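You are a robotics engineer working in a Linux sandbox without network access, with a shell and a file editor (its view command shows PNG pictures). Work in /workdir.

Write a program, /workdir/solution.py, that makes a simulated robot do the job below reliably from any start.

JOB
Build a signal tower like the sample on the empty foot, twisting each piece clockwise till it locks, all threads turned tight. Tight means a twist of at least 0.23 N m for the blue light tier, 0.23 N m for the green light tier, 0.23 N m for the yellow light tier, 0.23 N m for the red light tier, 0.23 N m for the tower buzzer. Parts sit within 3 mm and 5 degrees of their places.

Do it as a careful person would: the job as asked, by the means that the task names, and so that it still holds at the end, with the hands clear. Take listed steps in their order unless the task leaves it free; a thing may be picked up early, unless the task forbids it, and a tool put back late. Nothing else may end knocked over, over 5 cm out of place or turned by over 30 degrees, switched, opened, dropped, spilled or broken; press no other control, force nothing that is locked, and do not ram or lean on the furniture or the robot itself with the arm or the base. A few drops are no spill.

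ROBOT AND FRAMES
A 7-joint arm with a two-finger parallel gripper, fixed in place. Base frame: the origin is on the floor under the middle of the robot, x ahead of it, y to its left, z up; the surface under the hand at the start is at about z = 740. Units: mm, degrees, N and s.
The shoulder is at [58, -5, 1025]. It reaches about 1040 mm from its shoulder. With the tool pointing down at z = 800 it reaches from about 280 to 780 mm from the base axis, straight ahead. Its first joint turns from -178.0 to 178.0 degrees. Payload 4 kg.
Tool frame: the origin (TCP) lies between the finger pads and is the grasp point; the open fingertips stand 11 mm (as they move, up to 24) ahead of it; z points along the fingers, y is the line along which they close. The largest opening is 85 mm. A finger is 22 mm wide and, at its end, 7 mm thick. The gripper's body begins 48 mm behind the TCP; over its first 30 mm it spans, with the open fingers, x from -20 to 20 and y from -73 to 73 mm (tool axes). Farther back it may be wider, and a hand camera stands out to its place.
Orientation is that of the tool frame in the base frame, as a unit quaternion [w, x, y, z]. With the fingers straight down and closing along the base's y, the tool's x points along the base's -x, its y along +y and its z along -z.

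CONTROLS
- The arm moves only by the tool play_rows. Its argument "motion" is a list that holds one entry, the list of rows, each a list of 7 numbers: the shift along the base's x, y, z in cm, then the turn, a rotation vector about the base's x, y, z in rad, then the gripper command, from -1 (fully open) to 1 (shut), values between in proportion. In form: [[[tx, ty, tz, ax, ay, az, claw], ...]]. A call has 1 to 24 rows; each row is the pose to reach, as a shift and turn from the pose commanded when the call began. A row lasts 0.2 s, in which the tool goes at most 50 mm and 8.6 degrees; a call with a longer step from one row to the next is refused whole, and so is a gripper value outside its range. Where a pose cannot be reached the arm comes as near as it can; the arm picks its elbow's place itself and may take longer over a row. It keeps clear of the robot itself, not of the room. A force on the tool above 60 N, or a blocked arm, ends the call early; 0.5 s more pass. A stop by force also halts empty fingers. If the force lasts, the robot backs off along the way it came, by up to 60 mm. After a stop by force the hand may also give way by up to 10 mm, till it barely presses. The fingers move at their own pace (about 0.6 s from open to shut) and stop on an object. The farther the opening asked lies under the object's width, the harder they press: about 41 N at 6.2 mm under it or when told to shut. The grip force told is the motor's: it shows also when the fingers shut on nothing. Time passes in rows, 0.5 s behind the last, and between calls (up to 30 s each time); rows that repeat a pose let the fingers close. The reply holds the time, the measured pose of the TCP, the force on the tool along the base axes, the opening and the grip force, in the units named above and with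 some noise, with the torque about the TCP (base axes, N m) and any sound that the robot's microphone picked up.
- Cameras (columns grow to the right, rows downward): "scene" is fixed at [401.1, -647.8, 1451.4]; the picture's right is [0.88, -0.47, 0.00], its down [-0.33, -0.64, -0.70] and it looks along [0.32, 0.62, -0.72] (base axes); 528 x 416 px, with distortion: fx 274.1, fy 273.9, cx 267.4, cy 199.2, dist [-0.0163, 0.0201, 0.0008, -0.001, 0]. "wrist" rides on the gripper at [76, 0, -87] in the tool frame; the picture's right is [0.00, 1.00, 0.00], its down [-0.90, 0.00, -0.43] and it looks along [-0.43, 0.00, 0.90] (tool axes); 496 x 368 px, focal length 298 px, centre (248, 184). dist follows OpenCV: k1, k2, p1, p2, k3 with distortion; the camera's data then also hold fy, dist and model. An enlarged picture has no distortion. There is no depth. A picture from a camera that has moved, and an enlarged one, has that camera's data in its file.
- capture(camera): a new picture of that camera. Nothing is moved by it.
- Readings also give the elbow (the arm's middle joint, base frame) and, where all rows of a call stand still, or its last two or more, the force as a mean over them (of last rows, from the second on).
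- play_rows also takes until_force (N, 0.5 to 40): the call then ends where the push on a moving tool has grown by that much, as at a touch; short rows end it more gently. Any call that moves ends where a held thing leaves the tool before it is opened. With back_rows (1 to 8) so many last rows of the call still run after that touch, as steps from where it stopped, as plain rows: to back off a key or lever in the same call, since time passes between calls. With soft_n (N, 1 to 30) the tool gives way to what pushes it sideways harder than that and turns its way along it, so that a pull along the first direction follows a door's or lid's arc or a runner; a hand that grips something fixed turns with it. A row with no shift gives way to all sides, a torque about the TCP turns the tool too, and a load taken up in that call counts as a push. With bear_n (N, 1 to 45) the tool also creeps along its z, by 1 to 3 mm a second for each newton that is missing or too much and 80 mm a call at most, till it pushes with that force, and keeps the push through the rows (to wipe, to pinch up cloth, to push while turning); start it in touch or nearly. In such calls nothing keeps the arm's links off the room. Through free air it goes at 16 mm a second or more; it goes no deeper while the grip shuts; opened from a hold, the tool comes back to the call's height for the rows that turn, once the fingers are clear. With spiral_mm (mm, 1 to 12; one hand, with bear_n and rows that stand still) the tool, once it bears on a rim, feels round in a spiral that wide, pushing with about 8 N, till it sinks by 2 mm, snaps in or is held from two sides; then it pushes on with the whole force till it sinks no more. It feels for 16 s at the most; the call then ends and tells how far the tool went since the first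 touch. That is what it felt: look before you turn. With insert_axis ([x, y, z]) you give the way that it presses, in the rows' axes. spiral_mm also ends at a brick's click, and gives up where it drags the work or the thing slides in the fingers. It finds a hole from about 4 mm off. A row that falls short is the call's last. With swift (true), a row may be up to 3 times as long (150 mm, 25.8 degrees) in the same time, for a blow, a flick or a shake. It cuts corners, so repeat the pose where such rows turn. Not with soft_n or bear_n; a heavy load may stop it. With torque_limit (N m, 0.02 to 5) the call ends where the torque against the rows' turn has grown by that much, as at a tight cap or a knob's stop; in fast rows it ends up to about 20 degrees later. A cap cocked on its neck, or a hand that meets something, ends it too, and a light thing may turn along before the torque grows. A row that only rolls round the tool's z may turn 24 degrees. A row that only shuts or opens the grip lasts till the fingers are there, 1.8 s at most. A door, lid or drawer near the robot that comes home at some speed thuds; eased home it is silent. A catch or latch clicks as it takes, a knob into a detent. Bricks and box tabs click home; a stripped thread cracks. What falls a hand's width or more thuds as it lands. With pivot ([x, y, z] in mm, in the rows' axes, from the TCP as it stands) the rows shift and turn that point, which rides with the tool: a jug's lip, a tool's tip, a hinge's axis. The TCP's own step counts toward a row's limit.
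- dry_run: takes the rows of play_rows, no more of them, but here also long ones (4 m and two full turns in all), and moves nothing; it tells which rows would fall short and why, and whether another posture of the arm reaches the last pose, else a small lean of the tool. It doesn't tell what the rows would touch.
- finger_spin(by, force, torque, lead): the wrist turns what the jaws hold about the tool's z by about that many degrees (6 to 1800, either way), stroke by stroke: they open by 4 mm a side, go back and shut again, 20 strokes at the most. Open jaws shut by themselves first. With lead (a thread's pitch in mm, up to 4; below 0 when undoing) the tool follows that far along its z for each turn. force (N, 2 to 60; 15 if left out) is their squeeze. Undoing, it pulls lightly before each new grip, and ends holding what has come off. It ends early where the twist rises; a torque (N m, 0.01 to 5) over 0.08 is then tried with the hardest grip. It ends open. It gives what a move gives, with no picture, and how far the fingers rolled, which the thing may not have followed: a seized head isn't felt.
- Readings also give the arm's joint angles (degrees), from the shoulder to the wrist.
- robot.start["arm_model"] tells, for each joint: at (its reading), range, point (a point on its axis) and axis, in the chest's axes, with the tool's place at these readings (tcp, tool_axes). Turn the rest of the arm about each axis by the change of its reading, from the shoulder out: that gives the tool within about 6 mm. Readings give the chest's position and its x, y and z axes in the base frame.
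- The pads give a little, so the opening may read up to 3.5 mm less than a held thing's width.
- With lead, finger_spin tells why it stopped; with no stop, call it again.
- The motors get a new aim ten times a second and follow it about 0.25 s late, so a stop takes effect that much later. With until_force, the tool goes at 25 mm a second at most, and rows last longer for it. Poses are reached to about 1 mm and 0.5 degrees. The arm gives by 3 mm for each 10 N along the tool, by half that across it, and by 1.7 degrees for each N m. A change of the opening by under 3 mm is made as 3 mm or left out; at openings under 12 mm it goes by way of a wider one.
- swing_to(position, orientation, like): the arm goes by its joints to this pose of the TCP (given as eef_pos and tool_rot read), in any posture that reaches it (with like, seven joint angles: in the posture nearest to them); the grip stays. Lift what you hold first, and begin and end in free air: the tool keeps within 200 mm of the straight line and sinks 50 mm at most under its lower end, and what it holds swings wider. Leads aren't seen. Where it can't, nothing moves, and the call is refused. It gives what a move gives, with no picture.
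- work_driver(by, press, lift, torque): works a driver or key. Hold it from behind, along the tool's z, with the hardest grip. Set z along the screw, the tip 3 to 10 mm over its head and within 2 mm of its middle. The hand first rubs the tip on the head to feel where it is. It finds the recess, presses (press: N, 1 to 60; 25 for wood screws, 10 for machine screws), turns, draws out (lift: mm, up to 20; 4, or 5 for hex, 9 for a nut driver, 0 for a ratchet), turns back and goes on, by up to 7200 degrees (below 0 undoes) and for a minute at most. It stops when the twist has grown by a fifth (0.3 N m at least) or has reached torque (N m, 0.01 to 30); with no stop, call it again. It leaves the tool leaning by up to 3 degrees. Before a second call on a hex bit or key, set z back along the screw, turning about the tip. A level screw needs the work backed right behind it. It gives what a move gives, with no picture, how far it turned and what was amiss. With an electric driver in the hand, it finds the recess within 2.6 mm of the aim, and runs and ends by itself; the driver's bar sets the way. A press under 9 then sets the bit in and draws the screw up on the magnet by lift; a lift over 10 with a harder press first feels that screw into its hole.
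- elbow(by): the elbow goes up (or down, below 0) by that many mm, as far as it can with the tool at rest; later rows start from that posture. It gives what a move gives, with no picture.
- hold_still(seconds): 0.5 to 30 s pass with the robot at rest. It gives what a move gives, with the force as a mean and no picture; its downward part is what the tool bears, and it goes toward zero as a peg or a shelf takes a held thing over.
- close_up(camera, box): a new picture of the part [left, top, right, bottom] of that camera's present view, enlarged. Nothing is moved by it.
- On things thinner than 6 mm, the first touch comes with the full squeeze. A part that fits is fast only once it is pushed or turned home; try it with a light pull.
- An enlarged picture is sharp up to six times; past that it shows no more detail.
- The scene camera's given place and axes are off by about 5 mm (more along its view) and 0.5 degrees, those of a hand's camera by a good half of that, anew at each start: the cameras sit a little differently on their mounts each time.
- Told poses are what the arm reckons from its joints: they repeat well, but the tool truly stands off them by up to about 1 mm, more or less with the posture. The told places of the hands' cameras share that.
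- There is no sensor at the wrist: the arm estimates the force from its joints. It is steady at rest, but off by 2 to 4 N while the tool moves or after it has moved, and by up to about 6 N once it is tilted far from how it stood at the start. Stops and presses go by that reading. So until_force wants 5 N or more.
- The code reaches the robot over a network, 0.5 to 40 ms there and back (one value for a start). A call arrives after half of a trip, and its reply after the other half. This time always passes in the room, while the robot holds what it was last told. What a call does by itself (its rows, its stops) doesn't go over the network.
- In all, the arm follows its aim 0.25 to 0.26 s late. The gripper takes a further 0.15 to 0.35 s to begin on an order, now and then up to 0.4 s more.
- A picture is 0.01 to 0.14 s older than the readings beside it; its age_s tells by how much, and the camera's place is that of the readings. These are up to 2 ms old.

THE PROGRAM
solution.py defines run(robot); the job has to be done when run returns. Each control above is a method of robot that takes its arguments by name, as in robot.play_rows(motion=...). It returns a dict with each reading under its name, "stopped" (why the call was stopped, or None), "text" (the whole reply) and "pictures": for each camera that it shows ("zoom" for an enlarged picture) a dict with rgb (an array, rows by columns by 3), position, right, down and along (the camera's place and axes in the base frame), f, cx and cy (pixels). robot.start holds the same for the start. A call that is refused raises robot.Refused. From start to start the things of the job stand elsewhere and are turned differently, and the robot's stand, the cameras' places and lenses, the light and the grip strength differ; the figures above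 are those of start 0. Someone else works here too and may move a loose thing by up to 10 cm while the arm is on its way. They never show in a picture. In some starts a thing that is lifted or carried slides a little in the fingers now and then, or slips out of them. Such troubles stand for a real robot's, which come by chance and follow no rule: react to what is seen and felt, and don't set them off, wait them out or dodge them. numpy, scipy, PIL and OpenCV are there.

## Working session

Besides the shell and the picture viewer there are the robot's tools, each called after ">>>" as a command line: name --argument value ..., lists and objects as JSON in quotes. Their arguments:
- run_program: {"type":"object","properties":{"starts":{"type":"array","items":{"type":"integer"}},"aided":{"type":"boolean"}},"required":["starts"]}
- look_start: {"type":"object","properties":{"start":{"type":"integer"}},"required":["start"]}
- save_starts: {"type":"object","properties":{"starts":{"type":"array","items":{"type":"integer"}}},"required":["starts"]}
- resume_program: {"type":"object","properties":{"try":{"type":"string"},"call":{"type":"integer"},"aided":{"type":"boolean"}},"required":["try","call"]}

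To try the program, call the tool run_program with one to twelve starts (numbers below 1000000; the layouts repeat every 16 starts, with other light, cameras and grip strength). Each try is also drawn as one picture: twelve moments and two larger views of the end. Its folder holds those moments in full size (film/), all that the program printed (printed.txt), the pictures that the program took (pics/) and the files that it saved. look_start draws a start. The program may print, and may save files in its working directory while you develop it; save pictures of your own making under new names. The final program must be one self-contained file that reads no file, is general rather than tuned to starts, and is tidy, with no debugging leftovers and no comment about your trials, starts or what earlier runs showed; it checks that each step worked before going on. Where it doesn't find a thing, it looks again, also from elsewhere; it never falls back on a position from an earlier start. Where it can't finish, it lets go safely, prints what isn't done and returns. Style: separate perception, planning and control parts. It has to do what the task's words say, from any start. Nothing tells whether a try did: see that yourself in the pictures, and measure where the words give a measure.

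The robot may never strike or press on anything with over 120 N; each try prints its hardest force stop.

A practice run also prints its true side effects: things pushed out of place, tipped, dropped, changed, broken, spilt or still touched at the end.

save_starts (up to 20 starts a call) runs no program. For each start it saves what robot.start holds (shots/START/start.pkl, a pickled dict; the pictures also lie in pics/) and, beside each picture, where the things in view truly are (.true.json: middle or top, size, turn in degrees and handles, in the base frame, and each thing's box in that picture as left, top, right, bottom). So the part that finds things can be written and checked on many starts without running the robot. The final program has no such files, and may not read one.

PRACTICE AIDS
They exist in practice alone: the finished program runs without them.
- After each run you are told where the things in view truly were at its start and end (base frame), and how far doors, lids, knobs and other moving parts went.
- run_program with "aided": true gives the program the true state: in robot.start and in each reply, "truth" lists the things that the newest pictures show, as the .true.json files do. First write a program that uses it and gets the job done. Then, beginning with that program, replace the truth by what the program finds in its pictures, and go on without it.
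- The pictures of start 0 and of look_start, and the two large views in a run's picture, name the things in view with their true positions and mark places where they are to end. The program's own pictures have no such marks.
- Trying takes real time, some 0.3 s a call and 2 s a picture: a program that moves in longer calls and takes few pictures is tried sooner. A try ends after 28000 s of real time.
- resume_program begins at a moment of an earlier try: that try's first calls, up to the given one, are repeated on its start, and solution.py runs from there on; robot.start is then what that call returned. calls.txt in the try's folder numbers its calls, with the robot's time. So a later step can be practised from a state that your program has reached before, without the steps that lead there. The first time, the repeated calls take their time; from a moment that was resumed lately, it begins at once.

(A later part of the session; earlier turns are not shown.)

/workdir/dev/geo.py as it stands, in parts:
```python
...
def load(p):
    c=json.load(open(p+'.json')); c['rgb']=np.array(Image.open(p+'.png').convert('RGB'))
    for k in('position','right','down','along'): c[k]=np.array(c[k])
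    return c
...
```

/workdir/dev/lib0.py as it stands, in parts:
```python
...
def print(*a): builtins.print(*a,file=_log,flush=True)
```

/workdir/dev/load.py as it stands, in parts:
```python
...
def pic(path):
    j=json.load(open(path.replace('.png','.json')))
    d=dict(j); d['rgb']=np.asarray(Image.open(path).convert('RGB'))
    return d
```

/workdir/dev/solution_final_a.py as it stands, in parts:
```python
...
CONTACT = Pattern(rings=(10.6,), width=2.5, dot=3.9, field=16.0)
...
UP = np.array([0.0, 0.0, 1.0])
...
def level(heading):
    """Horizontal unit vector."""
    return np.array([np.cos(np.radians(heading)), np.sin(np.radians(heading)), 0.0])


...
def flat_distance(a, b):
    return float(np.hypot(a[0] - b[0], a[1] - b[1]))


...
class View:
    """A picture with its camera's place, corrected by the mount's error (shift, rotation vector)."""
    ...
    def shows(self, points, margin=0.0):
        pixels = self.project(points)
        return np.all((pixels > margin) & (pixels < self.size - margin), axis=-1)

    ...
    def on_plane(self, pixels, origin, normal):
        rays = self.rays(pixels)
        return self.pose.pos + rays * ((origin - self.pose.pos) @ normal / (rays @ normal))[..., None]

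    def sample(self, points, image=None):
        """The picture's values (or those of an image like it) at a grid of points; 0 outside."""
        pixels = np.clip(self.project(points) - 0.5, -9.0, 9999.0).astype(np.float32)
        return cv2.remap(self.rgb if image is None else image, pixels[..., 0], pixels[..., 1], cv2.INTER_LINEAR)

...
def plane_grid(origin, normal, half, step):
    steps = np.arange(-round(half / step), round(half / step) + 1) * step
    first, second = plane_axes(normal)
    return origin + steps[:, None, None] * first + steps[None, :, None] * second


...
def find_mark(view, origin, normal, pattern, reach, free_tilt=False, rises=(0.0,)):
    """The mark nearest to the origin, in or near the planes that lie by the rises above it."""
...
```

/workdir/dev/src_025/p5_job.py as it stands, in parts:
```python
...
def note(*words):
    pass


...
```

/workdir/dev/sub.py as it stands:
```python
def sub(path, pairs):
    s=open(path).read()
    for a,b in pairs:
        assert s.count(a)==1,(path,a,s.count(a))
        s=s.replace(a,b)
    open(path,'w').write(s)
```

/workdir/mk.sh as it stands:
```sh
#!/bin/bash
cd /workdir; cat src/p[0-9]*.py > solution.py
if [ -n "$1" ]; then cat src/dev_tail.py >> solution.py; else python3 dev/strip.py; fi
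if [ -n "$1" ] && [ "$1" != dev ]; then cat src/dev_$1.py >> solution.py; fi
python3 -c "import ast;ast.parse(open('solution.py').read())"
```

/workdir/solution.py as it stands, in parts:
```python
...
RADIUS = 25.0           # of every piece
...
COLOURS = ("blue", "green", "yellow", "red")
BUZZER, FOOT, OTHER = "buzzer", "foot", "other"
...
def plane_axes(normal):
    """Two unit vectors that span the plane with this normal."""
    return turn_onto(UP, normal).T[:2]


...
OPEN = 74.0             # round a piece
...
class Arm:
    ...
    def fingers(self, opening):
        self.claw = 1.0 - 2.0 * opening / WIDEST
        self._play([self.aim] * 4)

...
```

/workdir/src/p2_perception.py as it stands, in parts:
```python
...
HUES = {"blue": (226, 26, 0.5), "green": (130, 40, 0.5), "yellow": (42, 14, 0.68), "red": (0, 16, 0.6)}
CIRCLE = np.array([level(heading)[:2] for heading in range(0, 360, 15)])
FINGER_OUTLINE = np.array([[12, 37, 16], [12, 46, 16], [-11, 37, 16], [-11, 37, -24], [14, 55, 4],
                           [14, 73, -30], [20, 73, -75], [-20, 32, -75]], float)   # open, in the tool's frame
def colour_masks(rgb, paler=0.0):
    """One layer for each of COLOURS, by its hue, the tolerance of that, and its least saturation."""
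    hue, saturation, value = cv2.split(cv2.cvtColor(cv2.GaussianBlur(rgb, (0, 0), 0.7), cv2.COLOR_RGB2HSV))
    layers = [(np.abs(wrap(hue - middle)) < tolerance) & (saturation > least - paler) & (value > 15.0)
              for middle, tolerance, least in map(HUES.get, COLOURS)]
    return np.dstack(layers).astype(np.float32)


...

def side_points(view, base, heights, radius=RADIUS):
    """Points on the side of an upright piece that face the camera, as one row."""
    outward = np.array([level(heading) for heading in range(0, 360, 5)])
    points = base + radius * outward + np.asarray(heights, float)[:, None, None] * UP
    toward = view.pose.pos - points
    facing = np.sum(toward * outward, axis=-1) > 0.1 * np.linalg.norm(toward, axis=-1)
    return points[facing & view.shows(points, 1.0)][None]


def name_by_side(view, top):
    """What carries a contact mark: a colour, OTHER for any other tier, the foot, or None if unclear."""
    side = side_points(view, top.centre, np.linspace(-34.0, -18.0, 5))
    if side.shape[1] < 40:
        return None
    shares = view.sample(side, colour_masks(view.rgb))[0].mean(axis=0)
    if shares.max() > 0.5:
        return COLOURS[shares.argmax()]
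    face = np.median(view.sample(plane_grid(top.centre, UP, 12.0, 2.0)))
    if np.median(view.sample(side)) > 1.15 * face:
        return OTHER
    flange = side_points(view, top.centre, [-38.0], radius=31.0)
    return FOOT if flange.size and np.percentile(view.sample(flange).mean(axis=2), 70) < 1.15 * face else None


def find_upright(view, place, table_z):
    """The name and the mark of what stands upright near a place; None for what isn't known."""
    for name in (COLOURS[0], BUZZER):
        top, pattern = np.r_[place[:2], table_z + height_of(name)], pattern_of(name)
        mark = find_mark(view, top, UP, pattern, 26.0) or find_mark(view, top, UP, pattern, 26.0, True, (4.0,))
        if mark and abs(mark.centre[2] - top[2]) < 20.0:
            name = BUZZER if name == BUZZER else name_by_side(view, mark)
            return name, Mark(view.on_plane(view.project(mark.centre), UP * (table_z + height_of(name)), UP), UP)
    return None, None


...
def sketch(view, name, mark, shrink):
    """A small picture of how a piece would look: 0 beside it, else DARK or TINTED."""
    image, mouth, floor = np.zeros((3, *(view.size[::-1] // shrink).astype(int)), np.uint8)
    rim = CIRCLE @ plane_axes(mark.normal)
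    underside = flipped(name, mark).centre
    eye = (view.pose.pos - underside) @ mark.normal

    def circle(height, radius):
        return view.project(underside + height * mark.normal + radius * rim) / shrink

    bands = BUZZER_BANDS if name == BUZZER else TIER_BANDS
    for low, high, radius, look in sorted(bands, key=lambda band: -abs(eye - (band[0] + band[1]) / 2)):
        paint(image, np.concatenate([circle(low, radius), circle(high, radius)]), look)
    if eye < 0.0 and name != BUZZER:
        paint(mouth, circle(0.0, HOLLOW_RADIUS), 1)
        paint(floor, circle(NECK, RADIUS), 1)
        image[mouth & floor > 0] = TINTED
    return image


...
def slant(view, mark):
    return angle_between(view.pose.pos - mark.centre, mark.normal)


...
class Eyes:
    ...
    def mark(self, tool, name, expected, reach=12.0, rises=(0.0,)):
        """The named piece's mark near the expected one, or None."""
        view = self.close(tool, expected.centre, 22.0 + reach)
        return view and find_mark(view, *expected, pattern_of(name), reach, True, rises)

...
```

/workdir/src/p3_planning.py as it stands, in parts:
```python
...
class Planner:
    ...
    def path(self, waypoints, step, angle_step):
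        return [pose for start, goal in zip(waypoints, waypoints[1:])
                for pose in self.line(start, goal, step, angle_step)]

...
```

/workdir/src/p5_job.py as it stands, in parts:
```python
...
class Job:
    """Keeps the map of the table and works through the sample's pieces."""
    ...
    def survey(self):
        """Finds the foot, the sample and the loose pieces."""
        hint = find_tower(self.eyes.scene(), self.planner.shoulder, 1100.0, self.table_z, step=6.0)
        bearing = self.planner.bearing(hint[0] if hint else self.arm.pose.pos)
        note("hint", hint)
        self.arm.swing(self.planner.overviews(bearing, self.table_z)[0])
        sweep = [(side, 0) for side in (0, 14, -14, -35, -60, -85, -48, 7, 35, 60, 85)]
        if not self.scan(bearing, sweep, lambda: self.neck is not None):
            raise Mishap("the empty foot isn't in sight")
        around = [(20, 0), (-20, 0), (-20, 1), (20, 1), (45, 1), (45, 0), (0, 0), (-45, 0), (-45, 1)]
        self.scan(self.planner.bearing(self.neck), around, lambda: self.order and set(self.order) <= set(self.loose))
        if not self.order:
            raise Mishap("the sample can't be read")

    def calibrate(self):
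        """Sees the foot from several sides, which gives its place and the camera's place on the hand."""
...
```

```bash
cd /workdir && ls runs/027_start1011/pics | grep png | tr '\n' ' '; cat runs/027_start1011/calls.txt | cut -c1-150 | head -60; cat dev/load.py; cat dev/mont.py
```

```text
000_scene.png 000_wrist.png 002_zoom.png 006_wrist.png 007_zoom.png 008_zoom.png 009_zoom.png 010_zoom.png 012_wrist.png 013_zoom.png 014_zoom.png 015_zoom.png 016_zoom.png 017_zoom.png 018_zoom.png 021_wrist.png 022_zoom.png 023_zoom.png 025_wrist.png 026_zoom.png 027_zoom.png 028_zoom.png 029_zoom.png 030_zoom.png 032_wrist.png 035_wrist.png 036_zoom.png 038_wrist.png 041_wrist.png 042_zoom.png 043_zoom.png 044_zoom.png 045_zoom.png 046_zoom.png 048_wrist.png 049_zoom.png 050_zoom.png 051_zoom.png 052_zoom.png 055_wrist.png 057_wrist.png 058_zoom.png 059_zoom.png 1 1.7 s play_rows
2 1.7 s close_up
3 9.2 s swing_to
4 10.5 s play_rows
5 10.5 s capture
6 10.7 s close_up
7 10.7 s close_up
8 10.7 s close_up
9 10.8 s close_up
10 12.7 s play_rows
11 12.7 s capture
12 12.8 s close_up
13 12.8 s close_up
14 12.8 s close_up
15 12.9 s close_up
16 12.9 s close_up
17 13.0 s close_up
18 15.5 s play_rows
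19 15.5 s capture
20 15.6 s close_up
21 15.6 s close_up
22 17.7 s play_rows
23 17.7 s capture
24 17.8 s close_up
25 17.8 s close_up
26 17.9 s close_up
27 17.9 s close_up
28 17.9 s close_up
29 20.3 s play_rows
30 20.3 s capture
31 22.7 s play_rows
32 22.7 s capture
33 22.8 s close_up
34 25.7 s play_rows
35 25.7 s capture
36 29.5 s play_rows
37 29.5 s capture
38 29.5 s close_up
39 29.6 s close_up
40 29.6 s close_up
41 29.6 s close_up
42 29.7 s close_up
43 32.2 s play_rows
44 32.2 s capture
45 32.3 s close_up
46 32.3 s close_up
47 32.3 s close_up
48 32.4 s close_up
49 34.7 s play_rows
50 34.7 s capture
51 37.1 s play_rows
52 37.1 s capture
53 37.1 s close_up
54 37.1 s close_up
55 39.1 s play_rows
import json, numpy as np
from PIL import Image
exec(open('/workdir/solution.py').read().split("np.set_printoptions")[0])
np.set_printoptions(precision=1, suppress=True, linewidth=200)
def pic(path):
    j=json.load(open(path.replace('.png','.json')))
    d=dict(j); d['rgb']=np.asarray(Image.open(path).convert('RGB'))
    return d
import sys,glob,numpy as np
from PIL import Image, ImageDraw
def mont(files,out,cols=3,scale=1.0):
    ims=[Image.open(f).convert('RGB') for f in files]
    ims=[i.resize((int(i.width*scale),int(i.height*scale)),Image.LANCZOS) for i in ims]
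    w=max(i.width for i in ims);h=max(i.height for i in ims)
    rows=(len(ims)+cols-1)//cols
    M=Image.new('RGB',(w*cols,h*rows))
    for k,(i,f) in enumerate(zip(ims,files)):
        M.paste(i,((k%cols)*w,(k//cols)*h)); ImageDraw.Draw(M).text(((k%cols)*w+3,(k//cols)*h+3),'/'.join(f.split('/')[-3::2]),fill=(255,0,255))
    M.save(out)
if __name__=='__main__':
    mont(sys.argv[4:],sys.argv[1],int(sys.argv[2]),float(sys.argv[3]))
```

View /workdir/runs/027_start1011/film.png

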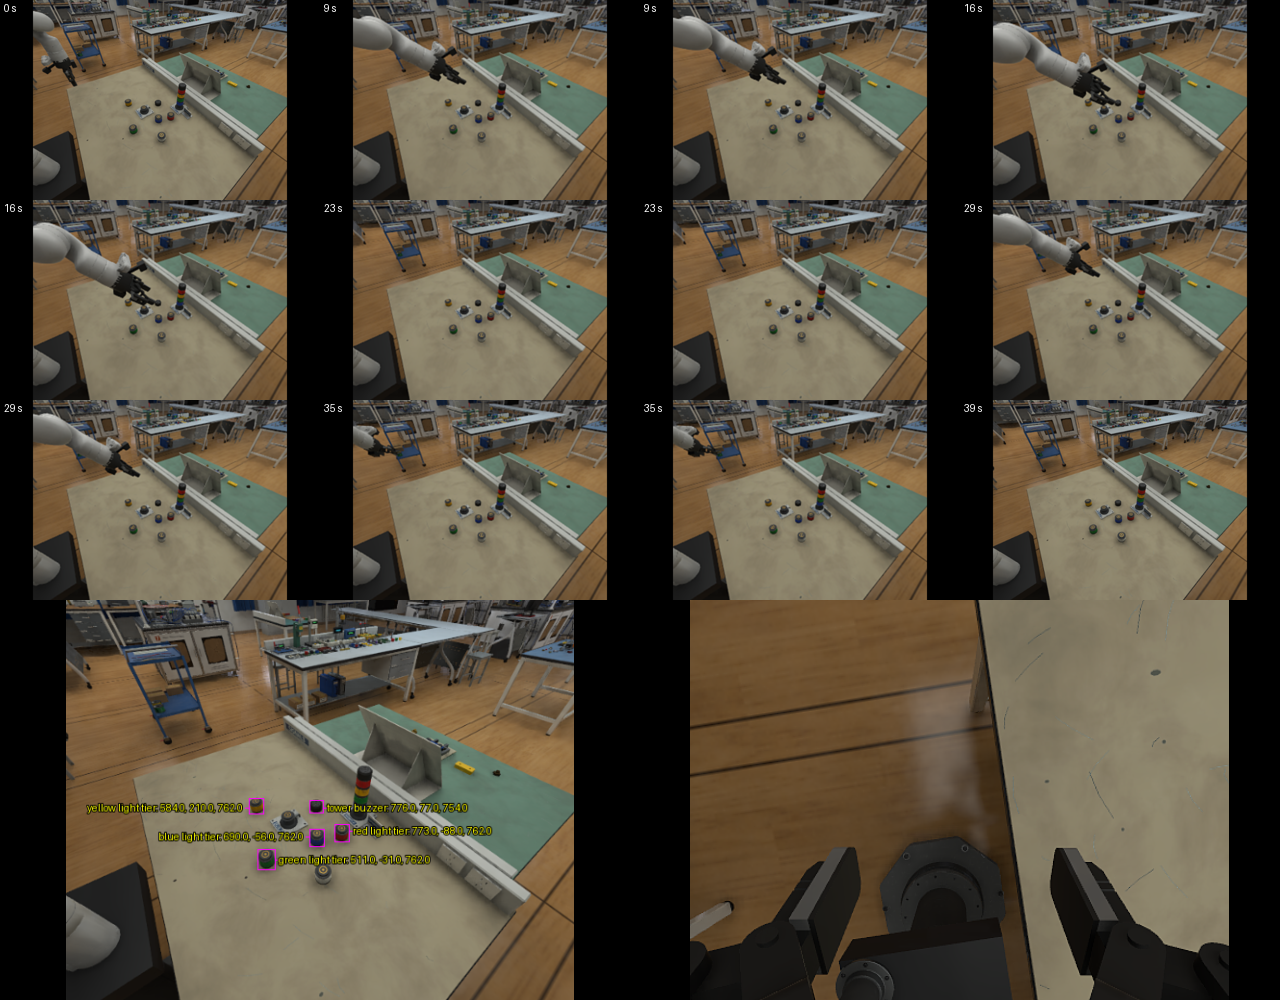

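```bash
cd /workdir && P=runs/027_start1011/pics && python3 dev/mont.py /tmp/m.png 3 0.85 $P/006_wrist.png $P/012_wrist.png $P/041_wrist.png $P/007_zoom.png $P/008_zoom.png $P/009_zoom.png $P/010_zoom.png $P/013_zoom.png $P/014_zoom.png $P/015_zoom.png $P/016_zoom.png $P/017_zoom.png; cat $P/007_zoom.json; cat > /tmp/t.py <<'EOF'
exec(open('/workdir/dev/load.py').read())
import glob
foot=np.array([648,70,790.])
for f in sorted(glob.glob('/workdir/runs/027_start1011/pics/*zoom.png'))[1:]:
    v=View(pic(f))
    c=v.on_plane(v.size/2,UP*765,UP)
    if flat_distance(c,foot)<60:
        top=np.r_[c[:2],784]
        m=find_mark(v,top,UP,CONTACT,26.0)
        print(f[-12:],c,m and m.centre, find_upright(v,c,740.)[0])
        if m:
            side=side_points(v,m.centre,np.linspace(-34,-18,5))
            face=np.median(v.sample(plane_grid(m.centre,UP,12.,2.)))
            fl=side_points(v,m.centre,[-38.],radius=31.)
            print('   n',side.shape[1],'shares',v.sample(side,colour_masks(v.rgb))[0].mean(axis=0).tolist(),'face',face,'side',np.median(v.sample(side)),'fl',np.percentile(v.sample(fl).mean(axis=2),70))
EOF
python3 /tmp/t.py
```

```text
{"position": [591.5, -38.1, 1244.9], "right": [-0.073, -0.9973, -0.0008], "down": [-0.9403, 0.0692, -0.3331], "along": [0.3322, -0.0236, -0.9429], "f": 1622.4, "cx": 218.1, "cy": -44.0, "age_s": 0.055}013_zoom.png [644.2  73.3 765. ] [646.2  72.6 794.5] NoneTraceback (most recent call last):
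  File "/tmp/t.py", line 15, in <module>
    print('   n',side.shape[1],'shares',v.sample(side,colour_masks(v.rgb))[0].mean(axis=0).tolist(),'face',face,'side',np.median(v.sample(side)),'fl',np.percentile(v.sample(fl).mean(axis=2),70))
                                        ~~~~~~~~^^^^^^^^^^^^^^^^^^^^^^^^^^
  File "<string>", line 175, in sample
cv2.error: OpenCV(4.12.0) /io/opencv/modules/imgproc/src/imgwarp.cpp:1703: error: (-215:Assertion failed) !_map1.empty() in function 'remap'
```

View /tmp/m.png

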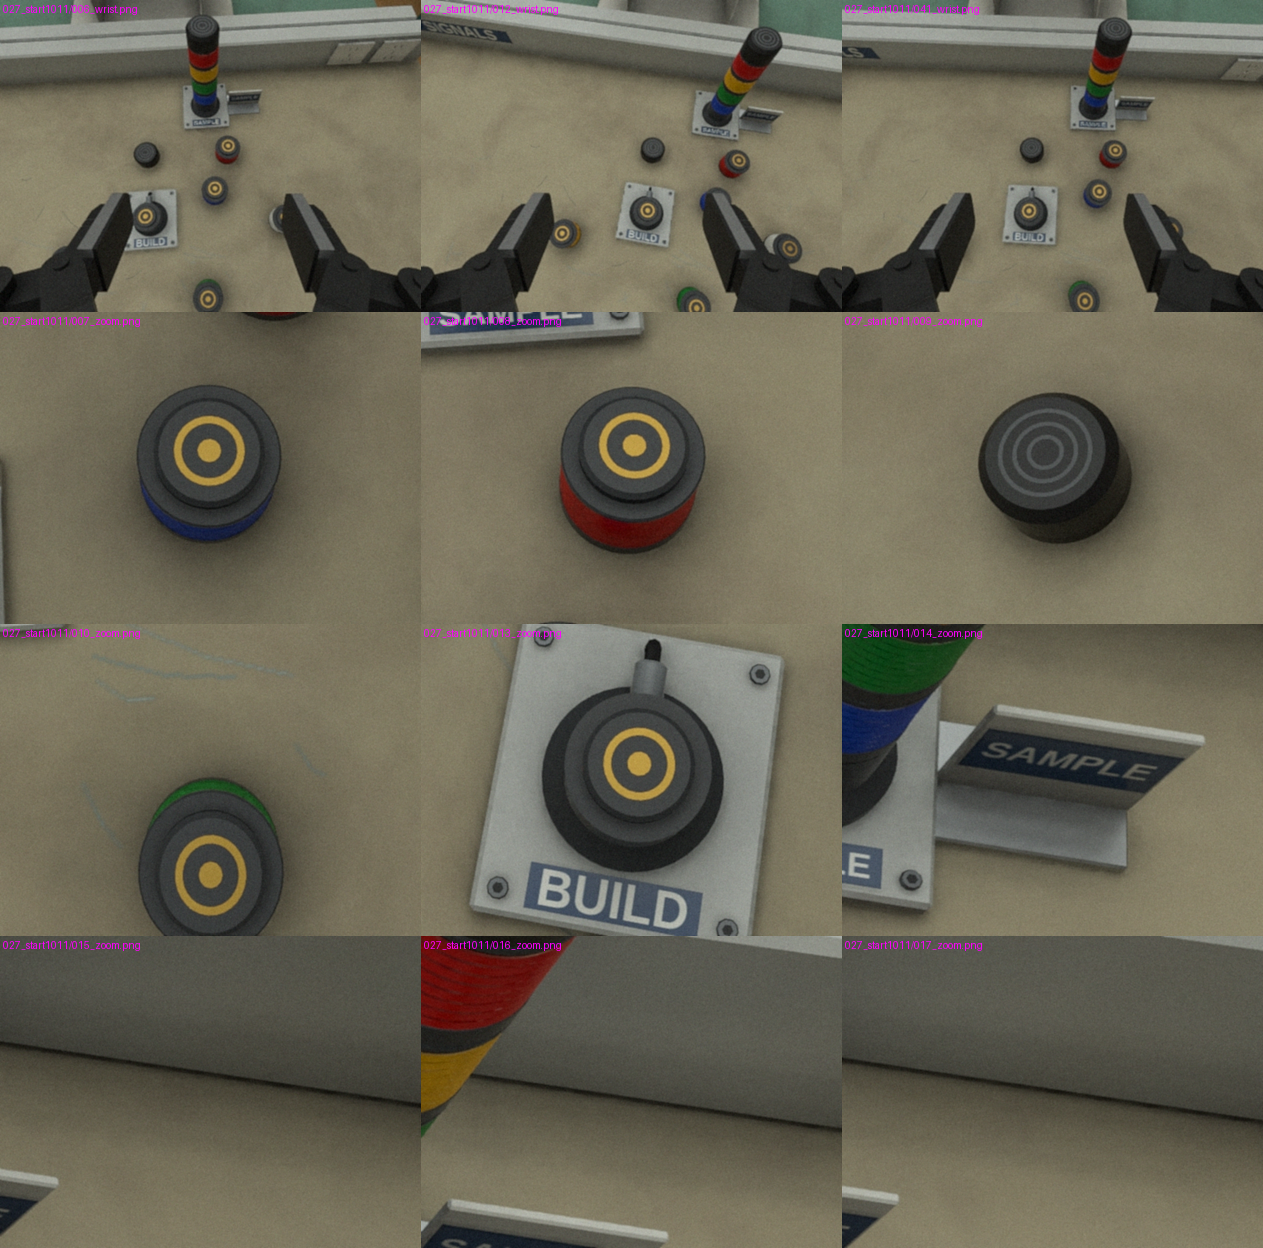

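```bash
cd /workdir && cat > dev/t_foot.py <<'EOF'
exec(open('/workdir/dev/load.py').read())
import glob, re, pickle, os
from multiprocessing import Pool
FEET={3:(648,70),4:(648,-30),5:(648,70),6:(698,20),7:(120,-598),8:(648,-30),9:(648,170),10:(648,20),11:(648,-130),12:(648,-30),13:(698,-80),14:(170,-648),15:(648,-80),0:(648,-30),1:(220,-598),2:(648,70)}
def work(d):
    s=int(d.split('start')[-1]); foot=np.array([*FEET[s%16],790.])
    out=[]
    for f in sorted(glob.glob(d+'/pics/*zoom.png'))[1:]:
        if int(os.path.basename(f)[:3])>60: break
        v=View(pic(f))
        if v.pose.pos[2]<1150: break
        c=v.on_plane(v.size/2,UP*765,UP)
        m=find_mark(v,np.r_[c[:2],784],UP,CONTACT,26.0)
        if not m: continue
        isfoot=flat_distance(m.centre,foot)<30
        side=side_points(v,m.centre,np.linspace(-34,-18,5))
        face=np.median(v.sample(plane_grid(m.centre,UP,12.,2.)))
        ring=lambda r,h:(m.centre+r*np.array([level(a) for a in range(0,360,5)])+h*UP)[None]
        fl=v.sample(ring(30,-38)).mean(axis=2)[0]; ok=v.shows(ring(30,-38))[0]
        pl=v.sample(ring(41,-42)).mean(axis=2)[0]; ok2=v.shows(ring(41,-42))[0]
        out.append((f,isfoot,side.shape[1],float(face),float(np.percentile(fl[ok],70)/face),float(np.median(pl[ok2])/face),ok.mean(),name_by_side(v,m),slant(v,m)))
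    return out
if __name__=='__main__':
    ds=[d for d in sorted(glob.glob('/workdir/runs/0[12]*_start*')) if os.path.isdir(d+'/pics')]
    with Pool(8) as p: R=sum(p.map(work,ds),[])
    pickle.dump(R,open('/tmp/foot.pkl','wb'))
    print(len(ds),len(R))
    for isf in (True,False):
        for lab,sel in (('noside',lambda r:r[2]<40),('side',lambda r:r[2]>=40)):
            A=[r for r in R if r[1]==isf and sel(r)]
            if not A: continue
            from collections import Counter
            print(isf,lab,len(A),Counter(r[7] for r in A))
            print('   flange',[round(x,2) for x in np.percentile([r[4] for r in A],[0,1,10,50,90,99,100])])
            print('   plate ',[round(x,2) for x in np.percentile([r[5] for r in A],[0,1,10,50,90,99,100])])
EOF
nproc; OMP_NUM_THREADS=1 OPENBLAS_NUM_THREADS=1 timeout 550 python3 dev/t_foot.py 2>&1 | sed 's/np.float64//g' | tail -20
```

```text
2
113 748
True noside 3 Counter({None: 3})
   flange [(0.6), (0.6), (0.61), (0.62), (0.63), (0.63), (0.63)]
   plate  [(1.96), (1.96), (1.97), (1.99), (2.0), (2.01), (2.01)]
True side 106 Counter({'foot': 103, None: 3})
   flange [(0.55), (0.55), (0.59), (0.64), (0.93), (0.94), (0.94)]
   plate  [(1.56), (1.58), (1.91), (1.96), (1.99), (2.01), (2.01)]
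False noside 139 Counter({None: 139})
   flange [(1.27), (1.28), (1.3), (1.37), (1.44), (1.49), (1.49)]
   plate  [(1.44), (1.45), (1.5), (1.55), (1.61), (1.67), (1.69)]
False side 500 Counter({'blue': 111, 'yellow': 100, 'red': 97, 'other': 97, 'green': 95})
   flange [(1.1), (1.15), (1.19), (1.26), (1.45), (1.51), (1.56)]
   plate  [(1.37), (1.4), (1.46), (1.52), (1.69), (1.77), (1.78)]
```

```bash
cd /workdir && python3 - <<'EOF'
import sys; sys.path.insert(0,'dev')
from sub import sub
sub('src/p2_perception.py', [
('''def side_points(view, base, heights, radius=RADIUS):
    """Points on the side of an upright piece that face the camera, as one row."""
    outward = np.array([level(heading) for heading in range(0, 360, 5)])
    points = base + radius * outward + np.asarray(heights, float)[:, None, None] * UP
    toward = view.pose.pos - points
    facing = np.sum(toward * outward, axis=-1) > 0.1 * np.linalg.norm(toward, axis=-1)
    return points[facing & view.shows(points, 1.0)][None]


def name_by_side(view, top):
    """What carries a contact mark: a colour, OTHER for any other tier, the foot, or None if unclear."""
    side = side_points(view, top.centre, np.linspace(-34.0, -18.0, 5))
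    if side.shape[1] < 40:
        return None
    shares = view.sample(side, colour_masks(view.rgb))[0].mean(axis=0)
    if shares.max() > 0.5:
        return COLOURS[shares.argmax()]
    face = np.median(view.sample(plane_grid(top.centre, UP, 12.0, 2.0)))
    if np.median(view.sample(side)) > 1.15 * face:
        return OTHER
    flange = side_points(view, top.centre, [-38.0], radius=31.0)
    return FOOT if flange.size and np.percentile(view.sample(flange).mean(axis=2), 70) < 1.15 * face else None
''','''def side_points(view, base, heights):
    """Points on the side of an upright piece that face the camera, as one row."""
    points = base + RADIUS * OUTWARD + heights[:, None, None] * UP
    toward = view.pose.pos - points
    facing = np.sum(toward * OUTWARD, axis=-1) > 0.1 * np.linalg.norm(toward, axis=-1)
    return points[facing & view.shows(points, 1.0)][None]


def name_by_look(view, top):
    """What carries a contact mark: a colour, OTHER for any other tier, the foot, or None if unclear.

    A tier is told by its side, the foot by its dark flange on a light plate.
    """
    face = np.median(view.sample(plane_grid(top.centre, UP, 12.0, 2.0)))
    side = side_points(view, top.centre, np.linspace(-34.0, -18.0, 5))
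    if side.shape[1] >= 40:
        shares = view.sample(side, colour_masks(view.rgb))[0].mean(axis=0)
        if shares.max() > 0.5:
            return COLOURS[shares.argmax()]
        if np.median(view.sample(side)) > 1.15 * face:
            return OTHER
    rings = top.centre + np.array([30.0 * OUTWARD - 38.0 * UP, 41.0 * OUTWARD - 42.0 * UP])
    flange, plate = view.sample(rings).mean(axis=2) / face
    return FOOT if view.shows(rings[0]).all() and np.percentile(flange, 70) < 1.0 and np.median(plate) > 1.5 else None
'''),
('''name_by_side(view, mark)''','''name_by_look(view, mark)'''),
('''CIRCLE = np.array([level(heading)[:2] for heading in range(0, 360, 15)])
''','''OUTWARD = np.array([level(heading) for heading in range(0, 360, 5)])
'''),
('''    rim = CIRCLE @ plane_axes(mark.normal)
''','''    rim = OUTWARD[::3, :2] @ plane_axes(mark.normal)
'''),
])
sub('src/p5_job.py', [
('''        sweep = [(side, 0) for side in (0, 14, -14, -35, -60, -85, -48, 7, 35, 60, 85)]
''','''        sweep = [(side, row) for row in (0, 1) for side in (0, 14, -14, -35, -60, -85, -48, 7, 35, 60, 85)]
'''),
])
EOF
grep -n CIRCLE src/*.py; ./mk.sh && awk 'length>120{print FNR": "length}' solution.py; sed -i 's/name_by_side/name_by_look/' dev/t_foot.py; OMP_NUM_THREADS=1 OPENBLAS_NUM_THREADS=1 timeout 550 python3 dev/t_foot.py 2>&1 | grep -v "^   "
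cat > src/dev_survey.py <<'EOF'

# ---- practice only: survey and calibrate, no building
def _survey_only(self):
    self.arm.fingers(OPEN)
    self.survey()
    note("SURVEY", self.order, sorted(self.loose), len(self.strays))
    self.calibrate()
    self.built = ["survey only"]
Job.build = _survey_only
EOF
./mk.sh survey
```

```text
113 748
True noside 3 Counter({'foot': 3})
True side 106 Counter({'foot': 106})
False noside 139 Counter({None: 139})
False side 500 Counter({'blue': 111, 'yellow': 100, 'red': 97, 'other': 97, 'green': 95})
```

>>> run_program --starts '[1011,200,201,203,204,205,206,207,208,209,210,211]' --aided true

```text
start 1011: the program ran to its end; ended at 44 s after 46 calls; force stops 0; side effects: none; picture: runs/028_start1011/film.png
truly, at the start (base frame, mm): blue light tier middle [690.0, -56.0, 762.0], turned 83.0 degrees; green light tier middle [511.0, -31.0, 762.0], turned 146.0 degrees; yellow light tier middle [584.0, 210.0, 762.0], turned -165.0 degrees; red light tier middle [773.0, -88.0, 762.0], turned 73.0 degrees; tower buzzer middle [776.0, 77.0, 754.0], turned 50.0 degrees
truly, at the end (base frame, mm): blue light tier middle [690.0, -56.0, 762.0], turned 83.0 degrees; green light tier middle [511.0, -31.0, 762.0], turned 146.0 degrees; yellow light tier middle [584.0, 210.0, 762.0], turned -165.0 degrees; red light tier middle [773.0, -88.0, 762.0], turned 73.0 degrees; tower buzzer middle [776.0, 77.0, 754.0], turned 50.0 degrees; white light tier middle [628.0, -180.0, 762.0], turned -90.0 degrees
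The tower is built and tight: survey only

start 200: the program ran to its end; ended at 42 s after 33 calls; force stops 0; side effects: none; picture: runs/028_start200/film.png
truly, at the start (base frame, mm): blue light tier middle [664.0, -137.0, 762.0], turned -91.0 degrees; green light tier middle [631.0, 228.0, 762.0], turned 40.0 degrees; yellow light tier middle [576.0, -130.0, 762.0], turned 17.0 degrees; red light tier middle [736.0, -188.0, 762.0], turned -178.0 degrees; tower buzzer middle [788.0, 180.0, 754.0], turned -19.0 degrees; white light tier middle [628.0, -280.0, 762.0], turned -90.0 degrees
truly, at the end (base frame, mm): blue light tier middle [664.0, -137.0, 762.0], turned -91.0 degrees; green light tier middle [631.0, 228.0, 762.0], turned 40.0 degrees; yellow light tier middle [576.0, -130.0, 762.0], turned 17.0 degrees; red light tier middle [736.0, -188.0, 762.0], turned -178.0 degrees; tower buzzer middle [788.0, 180.0, 754.0], turned -19.0 degrees; white light tier middle [628.0, -280.0, 762.0], turned -90.0 degrees
The tower is built and tight: survey only

start 201: the program ran to its end; ended at 45 s after 39 calls; force stops 0; side effects: none; picture: runs/028_start201/film.png
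truly, at the start (base frame, mm): blue light tier middle [765.0, 23.0, 762.0], turned 109.0 degrees; green light tier middle [475.0, 302.0, 762.0], turned 95.0 degrees; yellow light tier middle [742.0, 242.0, 762.0], turned -22.0 degrees; red light tier middle [562.0, 300.0, 762.0], turned 103.0 degrees; tower buzzer middle [608.0, 404.0, 754.0], turned 9.0 degrees; white light tier middle [628.0, -80.0, 762.0], turned -90.0 degrees
truly, at the end (base frame, mm): blue light tier middle [765.0, 23.0, 762.0], turned 109.0 degrees; green light tier middle [475.0, 302.0, 762.0], turned 95.0 degrees; yellow light tier middle [742.0, 242.0, 762.0], turned -22.0 degrees; red light tier middle [562.0, 300.0, 762.0], turned 103.0 degrees; tower buzzer middle [608.0, 404.0, 754.0], turned 9.0 degrees; white light tier middle [628.0, -80.0, 762.0], turned -90.0 degrees
The tower is built and tight: survey only

start 203: the program ran to its end; ended at 43 s after 34 calls; force stops 0; side effects: none; picture: runs/028_start203/film.png
truly, at the start (base frame, mm): blue light tier middle [847.0, -90.0, 762.0], turned -114.0 degrees; green light tier middle [754.0, 121.0, 762.0], turned 107.0 degrees; yellow light tier middle [572.0, 39.0, 762.0], turned 19.0 degrees; red light tier middle [614.0, -274.0, 762.0], turned 25.0 degrees; tower buzzer middle [730.0, -49.0, 754.0], turned -175.0 degrees
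truly, at the end (base frame, mm): blue light tier middle [847.0, -90.0, 762.0], turned -114.0 degrees; green light tier middle [754.0, 121.0, 762.0], turned 107.0 degrees; yellow light tier middle [572.0, 39.0, 762.0], turned 19.0 degrees; red light tier middle [614.0, -274.0, 762.0], turned 25.0 degrees; tower buzzer middle [730.0, -49.0, 754.0], turned -175.0 degrees; white light tier middle [628.0, -380.0, 762.0], turned -90.0 degrees
The tower is built and tight: survey only

start 204: the program ran to its end; ended at 61 s after 52 calls; force stops 0; side effects: none; picture: runs/028_start204/film.png
truly, at the start (base frame, mm): blue light tier middle [445.0, -138.0, 762.0], turned 114.0 degrees; green light tier middle [694.0, 137.0, 762.0], turned -118.0 degrees; yellow light tier middle [750.0, -303.0, 762.0], turned -102.0 degrees; red light tier middle [786.0, 5.0, 762.0], turned 83.0 degrees; tower buzzer middle [476.0, 81.0, 754.0], turned -40.0 degrees; white light tier middle [628.0, -280.0, 762.0], turned -90.0 degrees
truly, at the end (base frame, mm): blue light tier middle [445.0, -138.0, 762.0], turned 114.0 degrees; green light tier middle [694.0, 137.0, 762.0], turned -118.0 degrees; yellow light tier middle [750.0, -303.0, 762.0], turned -102.0 degrees; red light tier middle [786.0, 5.0, 762.0], turned 83.0 degrees; tower buzzer middle [476.0, 81.0, 754.0], turned -40.0 degrees; white light tier middle [628.0, -280.0, 762.0], turned -90.0 degrees
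The tower is built and tight: survey only

start 205: the program ran to its end; ended at 39 s after 28 calls; force stops 0; side effects: none; picture: runs/028_start205/film.png
truly, at the start (base frame, mm): blue light tier middle [610.0, -234.0, 762.0], turned -180.0 degrees; green light tier middle [789.0, 57.0, 762.0], turned -79.0 degrees; yellow light tier middle [872.0, -93.0, 762.0], turned -39.0 degrees; red light tier middle [639.0, 61.0, 762.0], turned -174.0 degrees; tower buzzer middle [571.0, -108.0, 754.0], turned 62.0 degrees; white light tier middle [678.0, -330.0, 762.0], turned -90.0 degrees
truly, at the end (base frame, mm): blue light tier middle [610.0, -234.0, 762.0], turned -180.0 degrees; green light tier middle [789.0, 57.0, 762.0], turned -79.0 degrees; yellow light tier middle [872.0, -93.0, 762.0], turned -39.0 degrees; red light tier middle [639.0, 61.0, 762.0], turned -174.0 degrees; tower buzzer middle [571.0, -108.0, 754.0], turned 62.0 degrees
The tower is built and tight: survey only

start 206: the program ran to its end; ended at 43 s after 38 calls; force stops 0; side effects: none; picture: runs/028_start206/film.png
truly, at the start (base frame, mm): blue light tier middle [111.0, -542.0, 762.0], turned 79.0 degrees; green light tier middle [384.0, -605.0, 762.0], turned 151.0 degrees; yellow light tier middle [0.0, -660.0, 762.0], turned 58.0 degrees; red light tier middle [351.0, -775.0, 762.0], turned -162.0 degrees; tower buzzer middle [507.0, -532.0, 754.0], turned -98.0 degrees; white light tier middle [-80.0, -628.0, 762.0], turned 180.0 degrees
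truly, at the end (base frame, mm): blue light tier middle [111.0, -542.0, 762.0], turned 79.0 degrees; green light tier middle [384.0, -605.0, 762.0], turned 151.0 degrees; yellow light tier middle [0.0, -660.0, 762.0], turned 58.0 degrees; red light tier middle [351.0, -775.0, 762.0], turned -162.0 degrees; tower buzzer middle [507.0, -532.0, 754.0], turned -98.0 degrees; white light tier middle [-80.0, -628.0, 762.0], turned 180.0 degrees
The tower is built and tight: survey only

start 207: the program ran to its end; ended at 39 s after 29 calls; force stops 0; side effects: none; picture: runs/028_start207/film.png
truly, at the start (base frame, mm): blue light tier middle [719.0, -286.0, 762.0], turned 48.0 degrees; green light tier middle [877.0, -54.0, 762.0], turned -49.0 degrees; yellow light tier middle [498.0, -67.0, 762.0], turned -13.0 degrees; red light tier middle [781.0, 83.0, 762.0], turned -118.0 degrees; tower buzzer middle [487.0, 195.0, 754.0], turned 109.0 degrees
truly, at the end (base frame, mm): blue light tier middle [719.0, -286.0, 762.0], turned 48.0 degrees; green light tier middle [877.0, -54.0, 762.0], turned -49.0 degrees; yellow light tier middle [498.0, -67.0, 762.0], turned -13.0 degrees; red light tier middle [781.0, 83.0, 762.0], turned -118.0 degrees; tower buzzer middle [487.0, 195.0, 754.0], turned 109.0 degrees; white light tier middle [628.0, -330.0, 762.0], turned -90.0 degrees
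The tower is built and tight: survey only

start 208: the program ran to its end; ended at 43 s after 39 calls; force stops 0; side effects: none; picture: runs/028_start208/film.png
truly, at the start (base frame, mm): blue light tier middle [566.0, -130.0, 762.0], turned 157.0 degrees; green light tier middle [608.0, 119.0, 762.0], turned 22.0 degrees; yellow light tier middle [666.0, -373.0, 762.0], turned 163.0 degrees; red light tier middle [716.0, 66.0, 762.0], turned 69.0 degrees; tower buzzer middle [784.0, -12.0, 754.0], turned -173.0 degrees; white light tier middle [628.0, -280.0, 762.0], turned -90.0 degrees
truly, at the end (base frame, mm): blue light tier middle [566.0, -130.0, 762.0], turned 157.0 degrees; green light tier middle [608.0, 119.0, 762.0], turned 22.0 degrees; yellow light tier middle [666.0, -373.0, 762.0], turned 163.0 degrees; red light tier middle [716.0, 66.0, 762.0], turned 69.0 degrees; tower buzzer middle [784.0, -12.0, 754.0], turned -173.0 degrees; white light tier middle [628.0, -280.0, 762.0], turned -90.0 degrees
The tower is built and tight: survey only

start 209: the program ran to its end; ended at 41 s after 36 calls; force stops 0; side effects: none; picture: runs/028_start209/film.png
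truly, at the start (base frame, mm): blue light tier middle [64.0, -631.0, 762.0], turned 92.0 degrees; green light tier middle [167.0, -494.0, 762.0], turned 114.0 degrees; yellow light tier middle [322.0, -640.0, 762.0], turned -140.0 degrees; red light tier middle [221.0, -746.0, 762.0], turned 145.0 degrees; tower buzzer middle [503.0, -532.0, 754.0], turned -157.0 degrees; white light tier middle [-30.0, -578.0, 762.0], turned 180.0 degrees
truly, at the end (base frame, mm): blue light tier middle [64.0, -631.0, 762.0], turned 92.0 degrees; green light tier middle [167.0, -494.0, 762.0], turned 114.0 degrees; yellow light tier middle [322.0, -640.0, 762.0], turned -140.0 degrees; red light tier middle [221.0, -746.0, 762.0], turned 145.0 degrees; tower buzzer middle [503.0, -532.0, 754.0], turned -157.0 degrees; white light tier middle [-30.0, -578.0, 762.0], turned 180.0 degrees
The tower is built and tight: survey only

start 210: the program ran to its end; ended at 45 s after 38 calls; force stops 0; side effects: none; picture: runs/028_start210/film.png
truly, at the start (base frame, mm): blue light tier middle [437.0, 5.0, 762.0], turned -180.0 degrees; green light tier middle [745.0, -15.0, 762.0], turned -12.0 degrees; yellow light tier middle [616.0, -87.0, 762.0], turned -119.0 degrees; red light tier middle [540.0, 112.0, 762.0], turned 63.0 degrees; tower buzzer middle [632.0, 344.0, 754.0], turned -122.0 degrees; white light tier middle [628.0, -180.0, 762.0], turned -90.0 degrees
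truly, at the end (base frame, mm): blue light tier middle [437.0, 5.0, 762.0], turned -180.0 degrees; green light tier middle [745.0, -15.0, 762.0], turned -12.0 degrees; yellow light tier middle [616.0, -87.0, 762.0], turned -119.0 degrees; red light tier middle [540.0, 112.0, 762.0], turned 63.0 degrees; tower buzzer middle [632.0, 344.0, 754.0], turned -122.0 degrees; white light tier middle [628.0, -180.0, 762.0], turned -90.0 degrees
The tower is built and tight: survey only

start 211: the program ran to its end; ended at 44 s after 38 calls; force stops 0; side effects: none; picture: runs/028_start211/film.png
truly, at the start (base frame, mm): blue light tier middle [690.0, -56.0, 762.0], turned 83.0 degrees; green light tier middle [511.0, -31.0, 762.0], turned 146.0 degrees; yellow light tier middle [584.0, 210.0, 762.0], turned -165.0 degrees; red light tier middle [773.0, -88.0, 762.0], turned 73.0 degrees; tower buzzer middle [776.0, 77.0, 754.0], turned 50.0 degrees
truly, at the end (base frame, mm): blue light tier middle [690.0, -56.0, 762.0], turned 83.0 degrees; green light tier middle [511.0, -31.0, 762.0], turned 146.0 degrees; yellow light tier middle [584.0, 210.0, 762.0], turned -165.0 degrees; red light tier middle [773.0, -88.0, 762.0], turned 73.0 degrees; tower buzzer middle [776.0, 77.0, 754.0], turned 50.0 degrees; white light tier middle [628.0, -180.0, 762.0], turned -90.0 degrees
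The tower is built and tight: survey only
```

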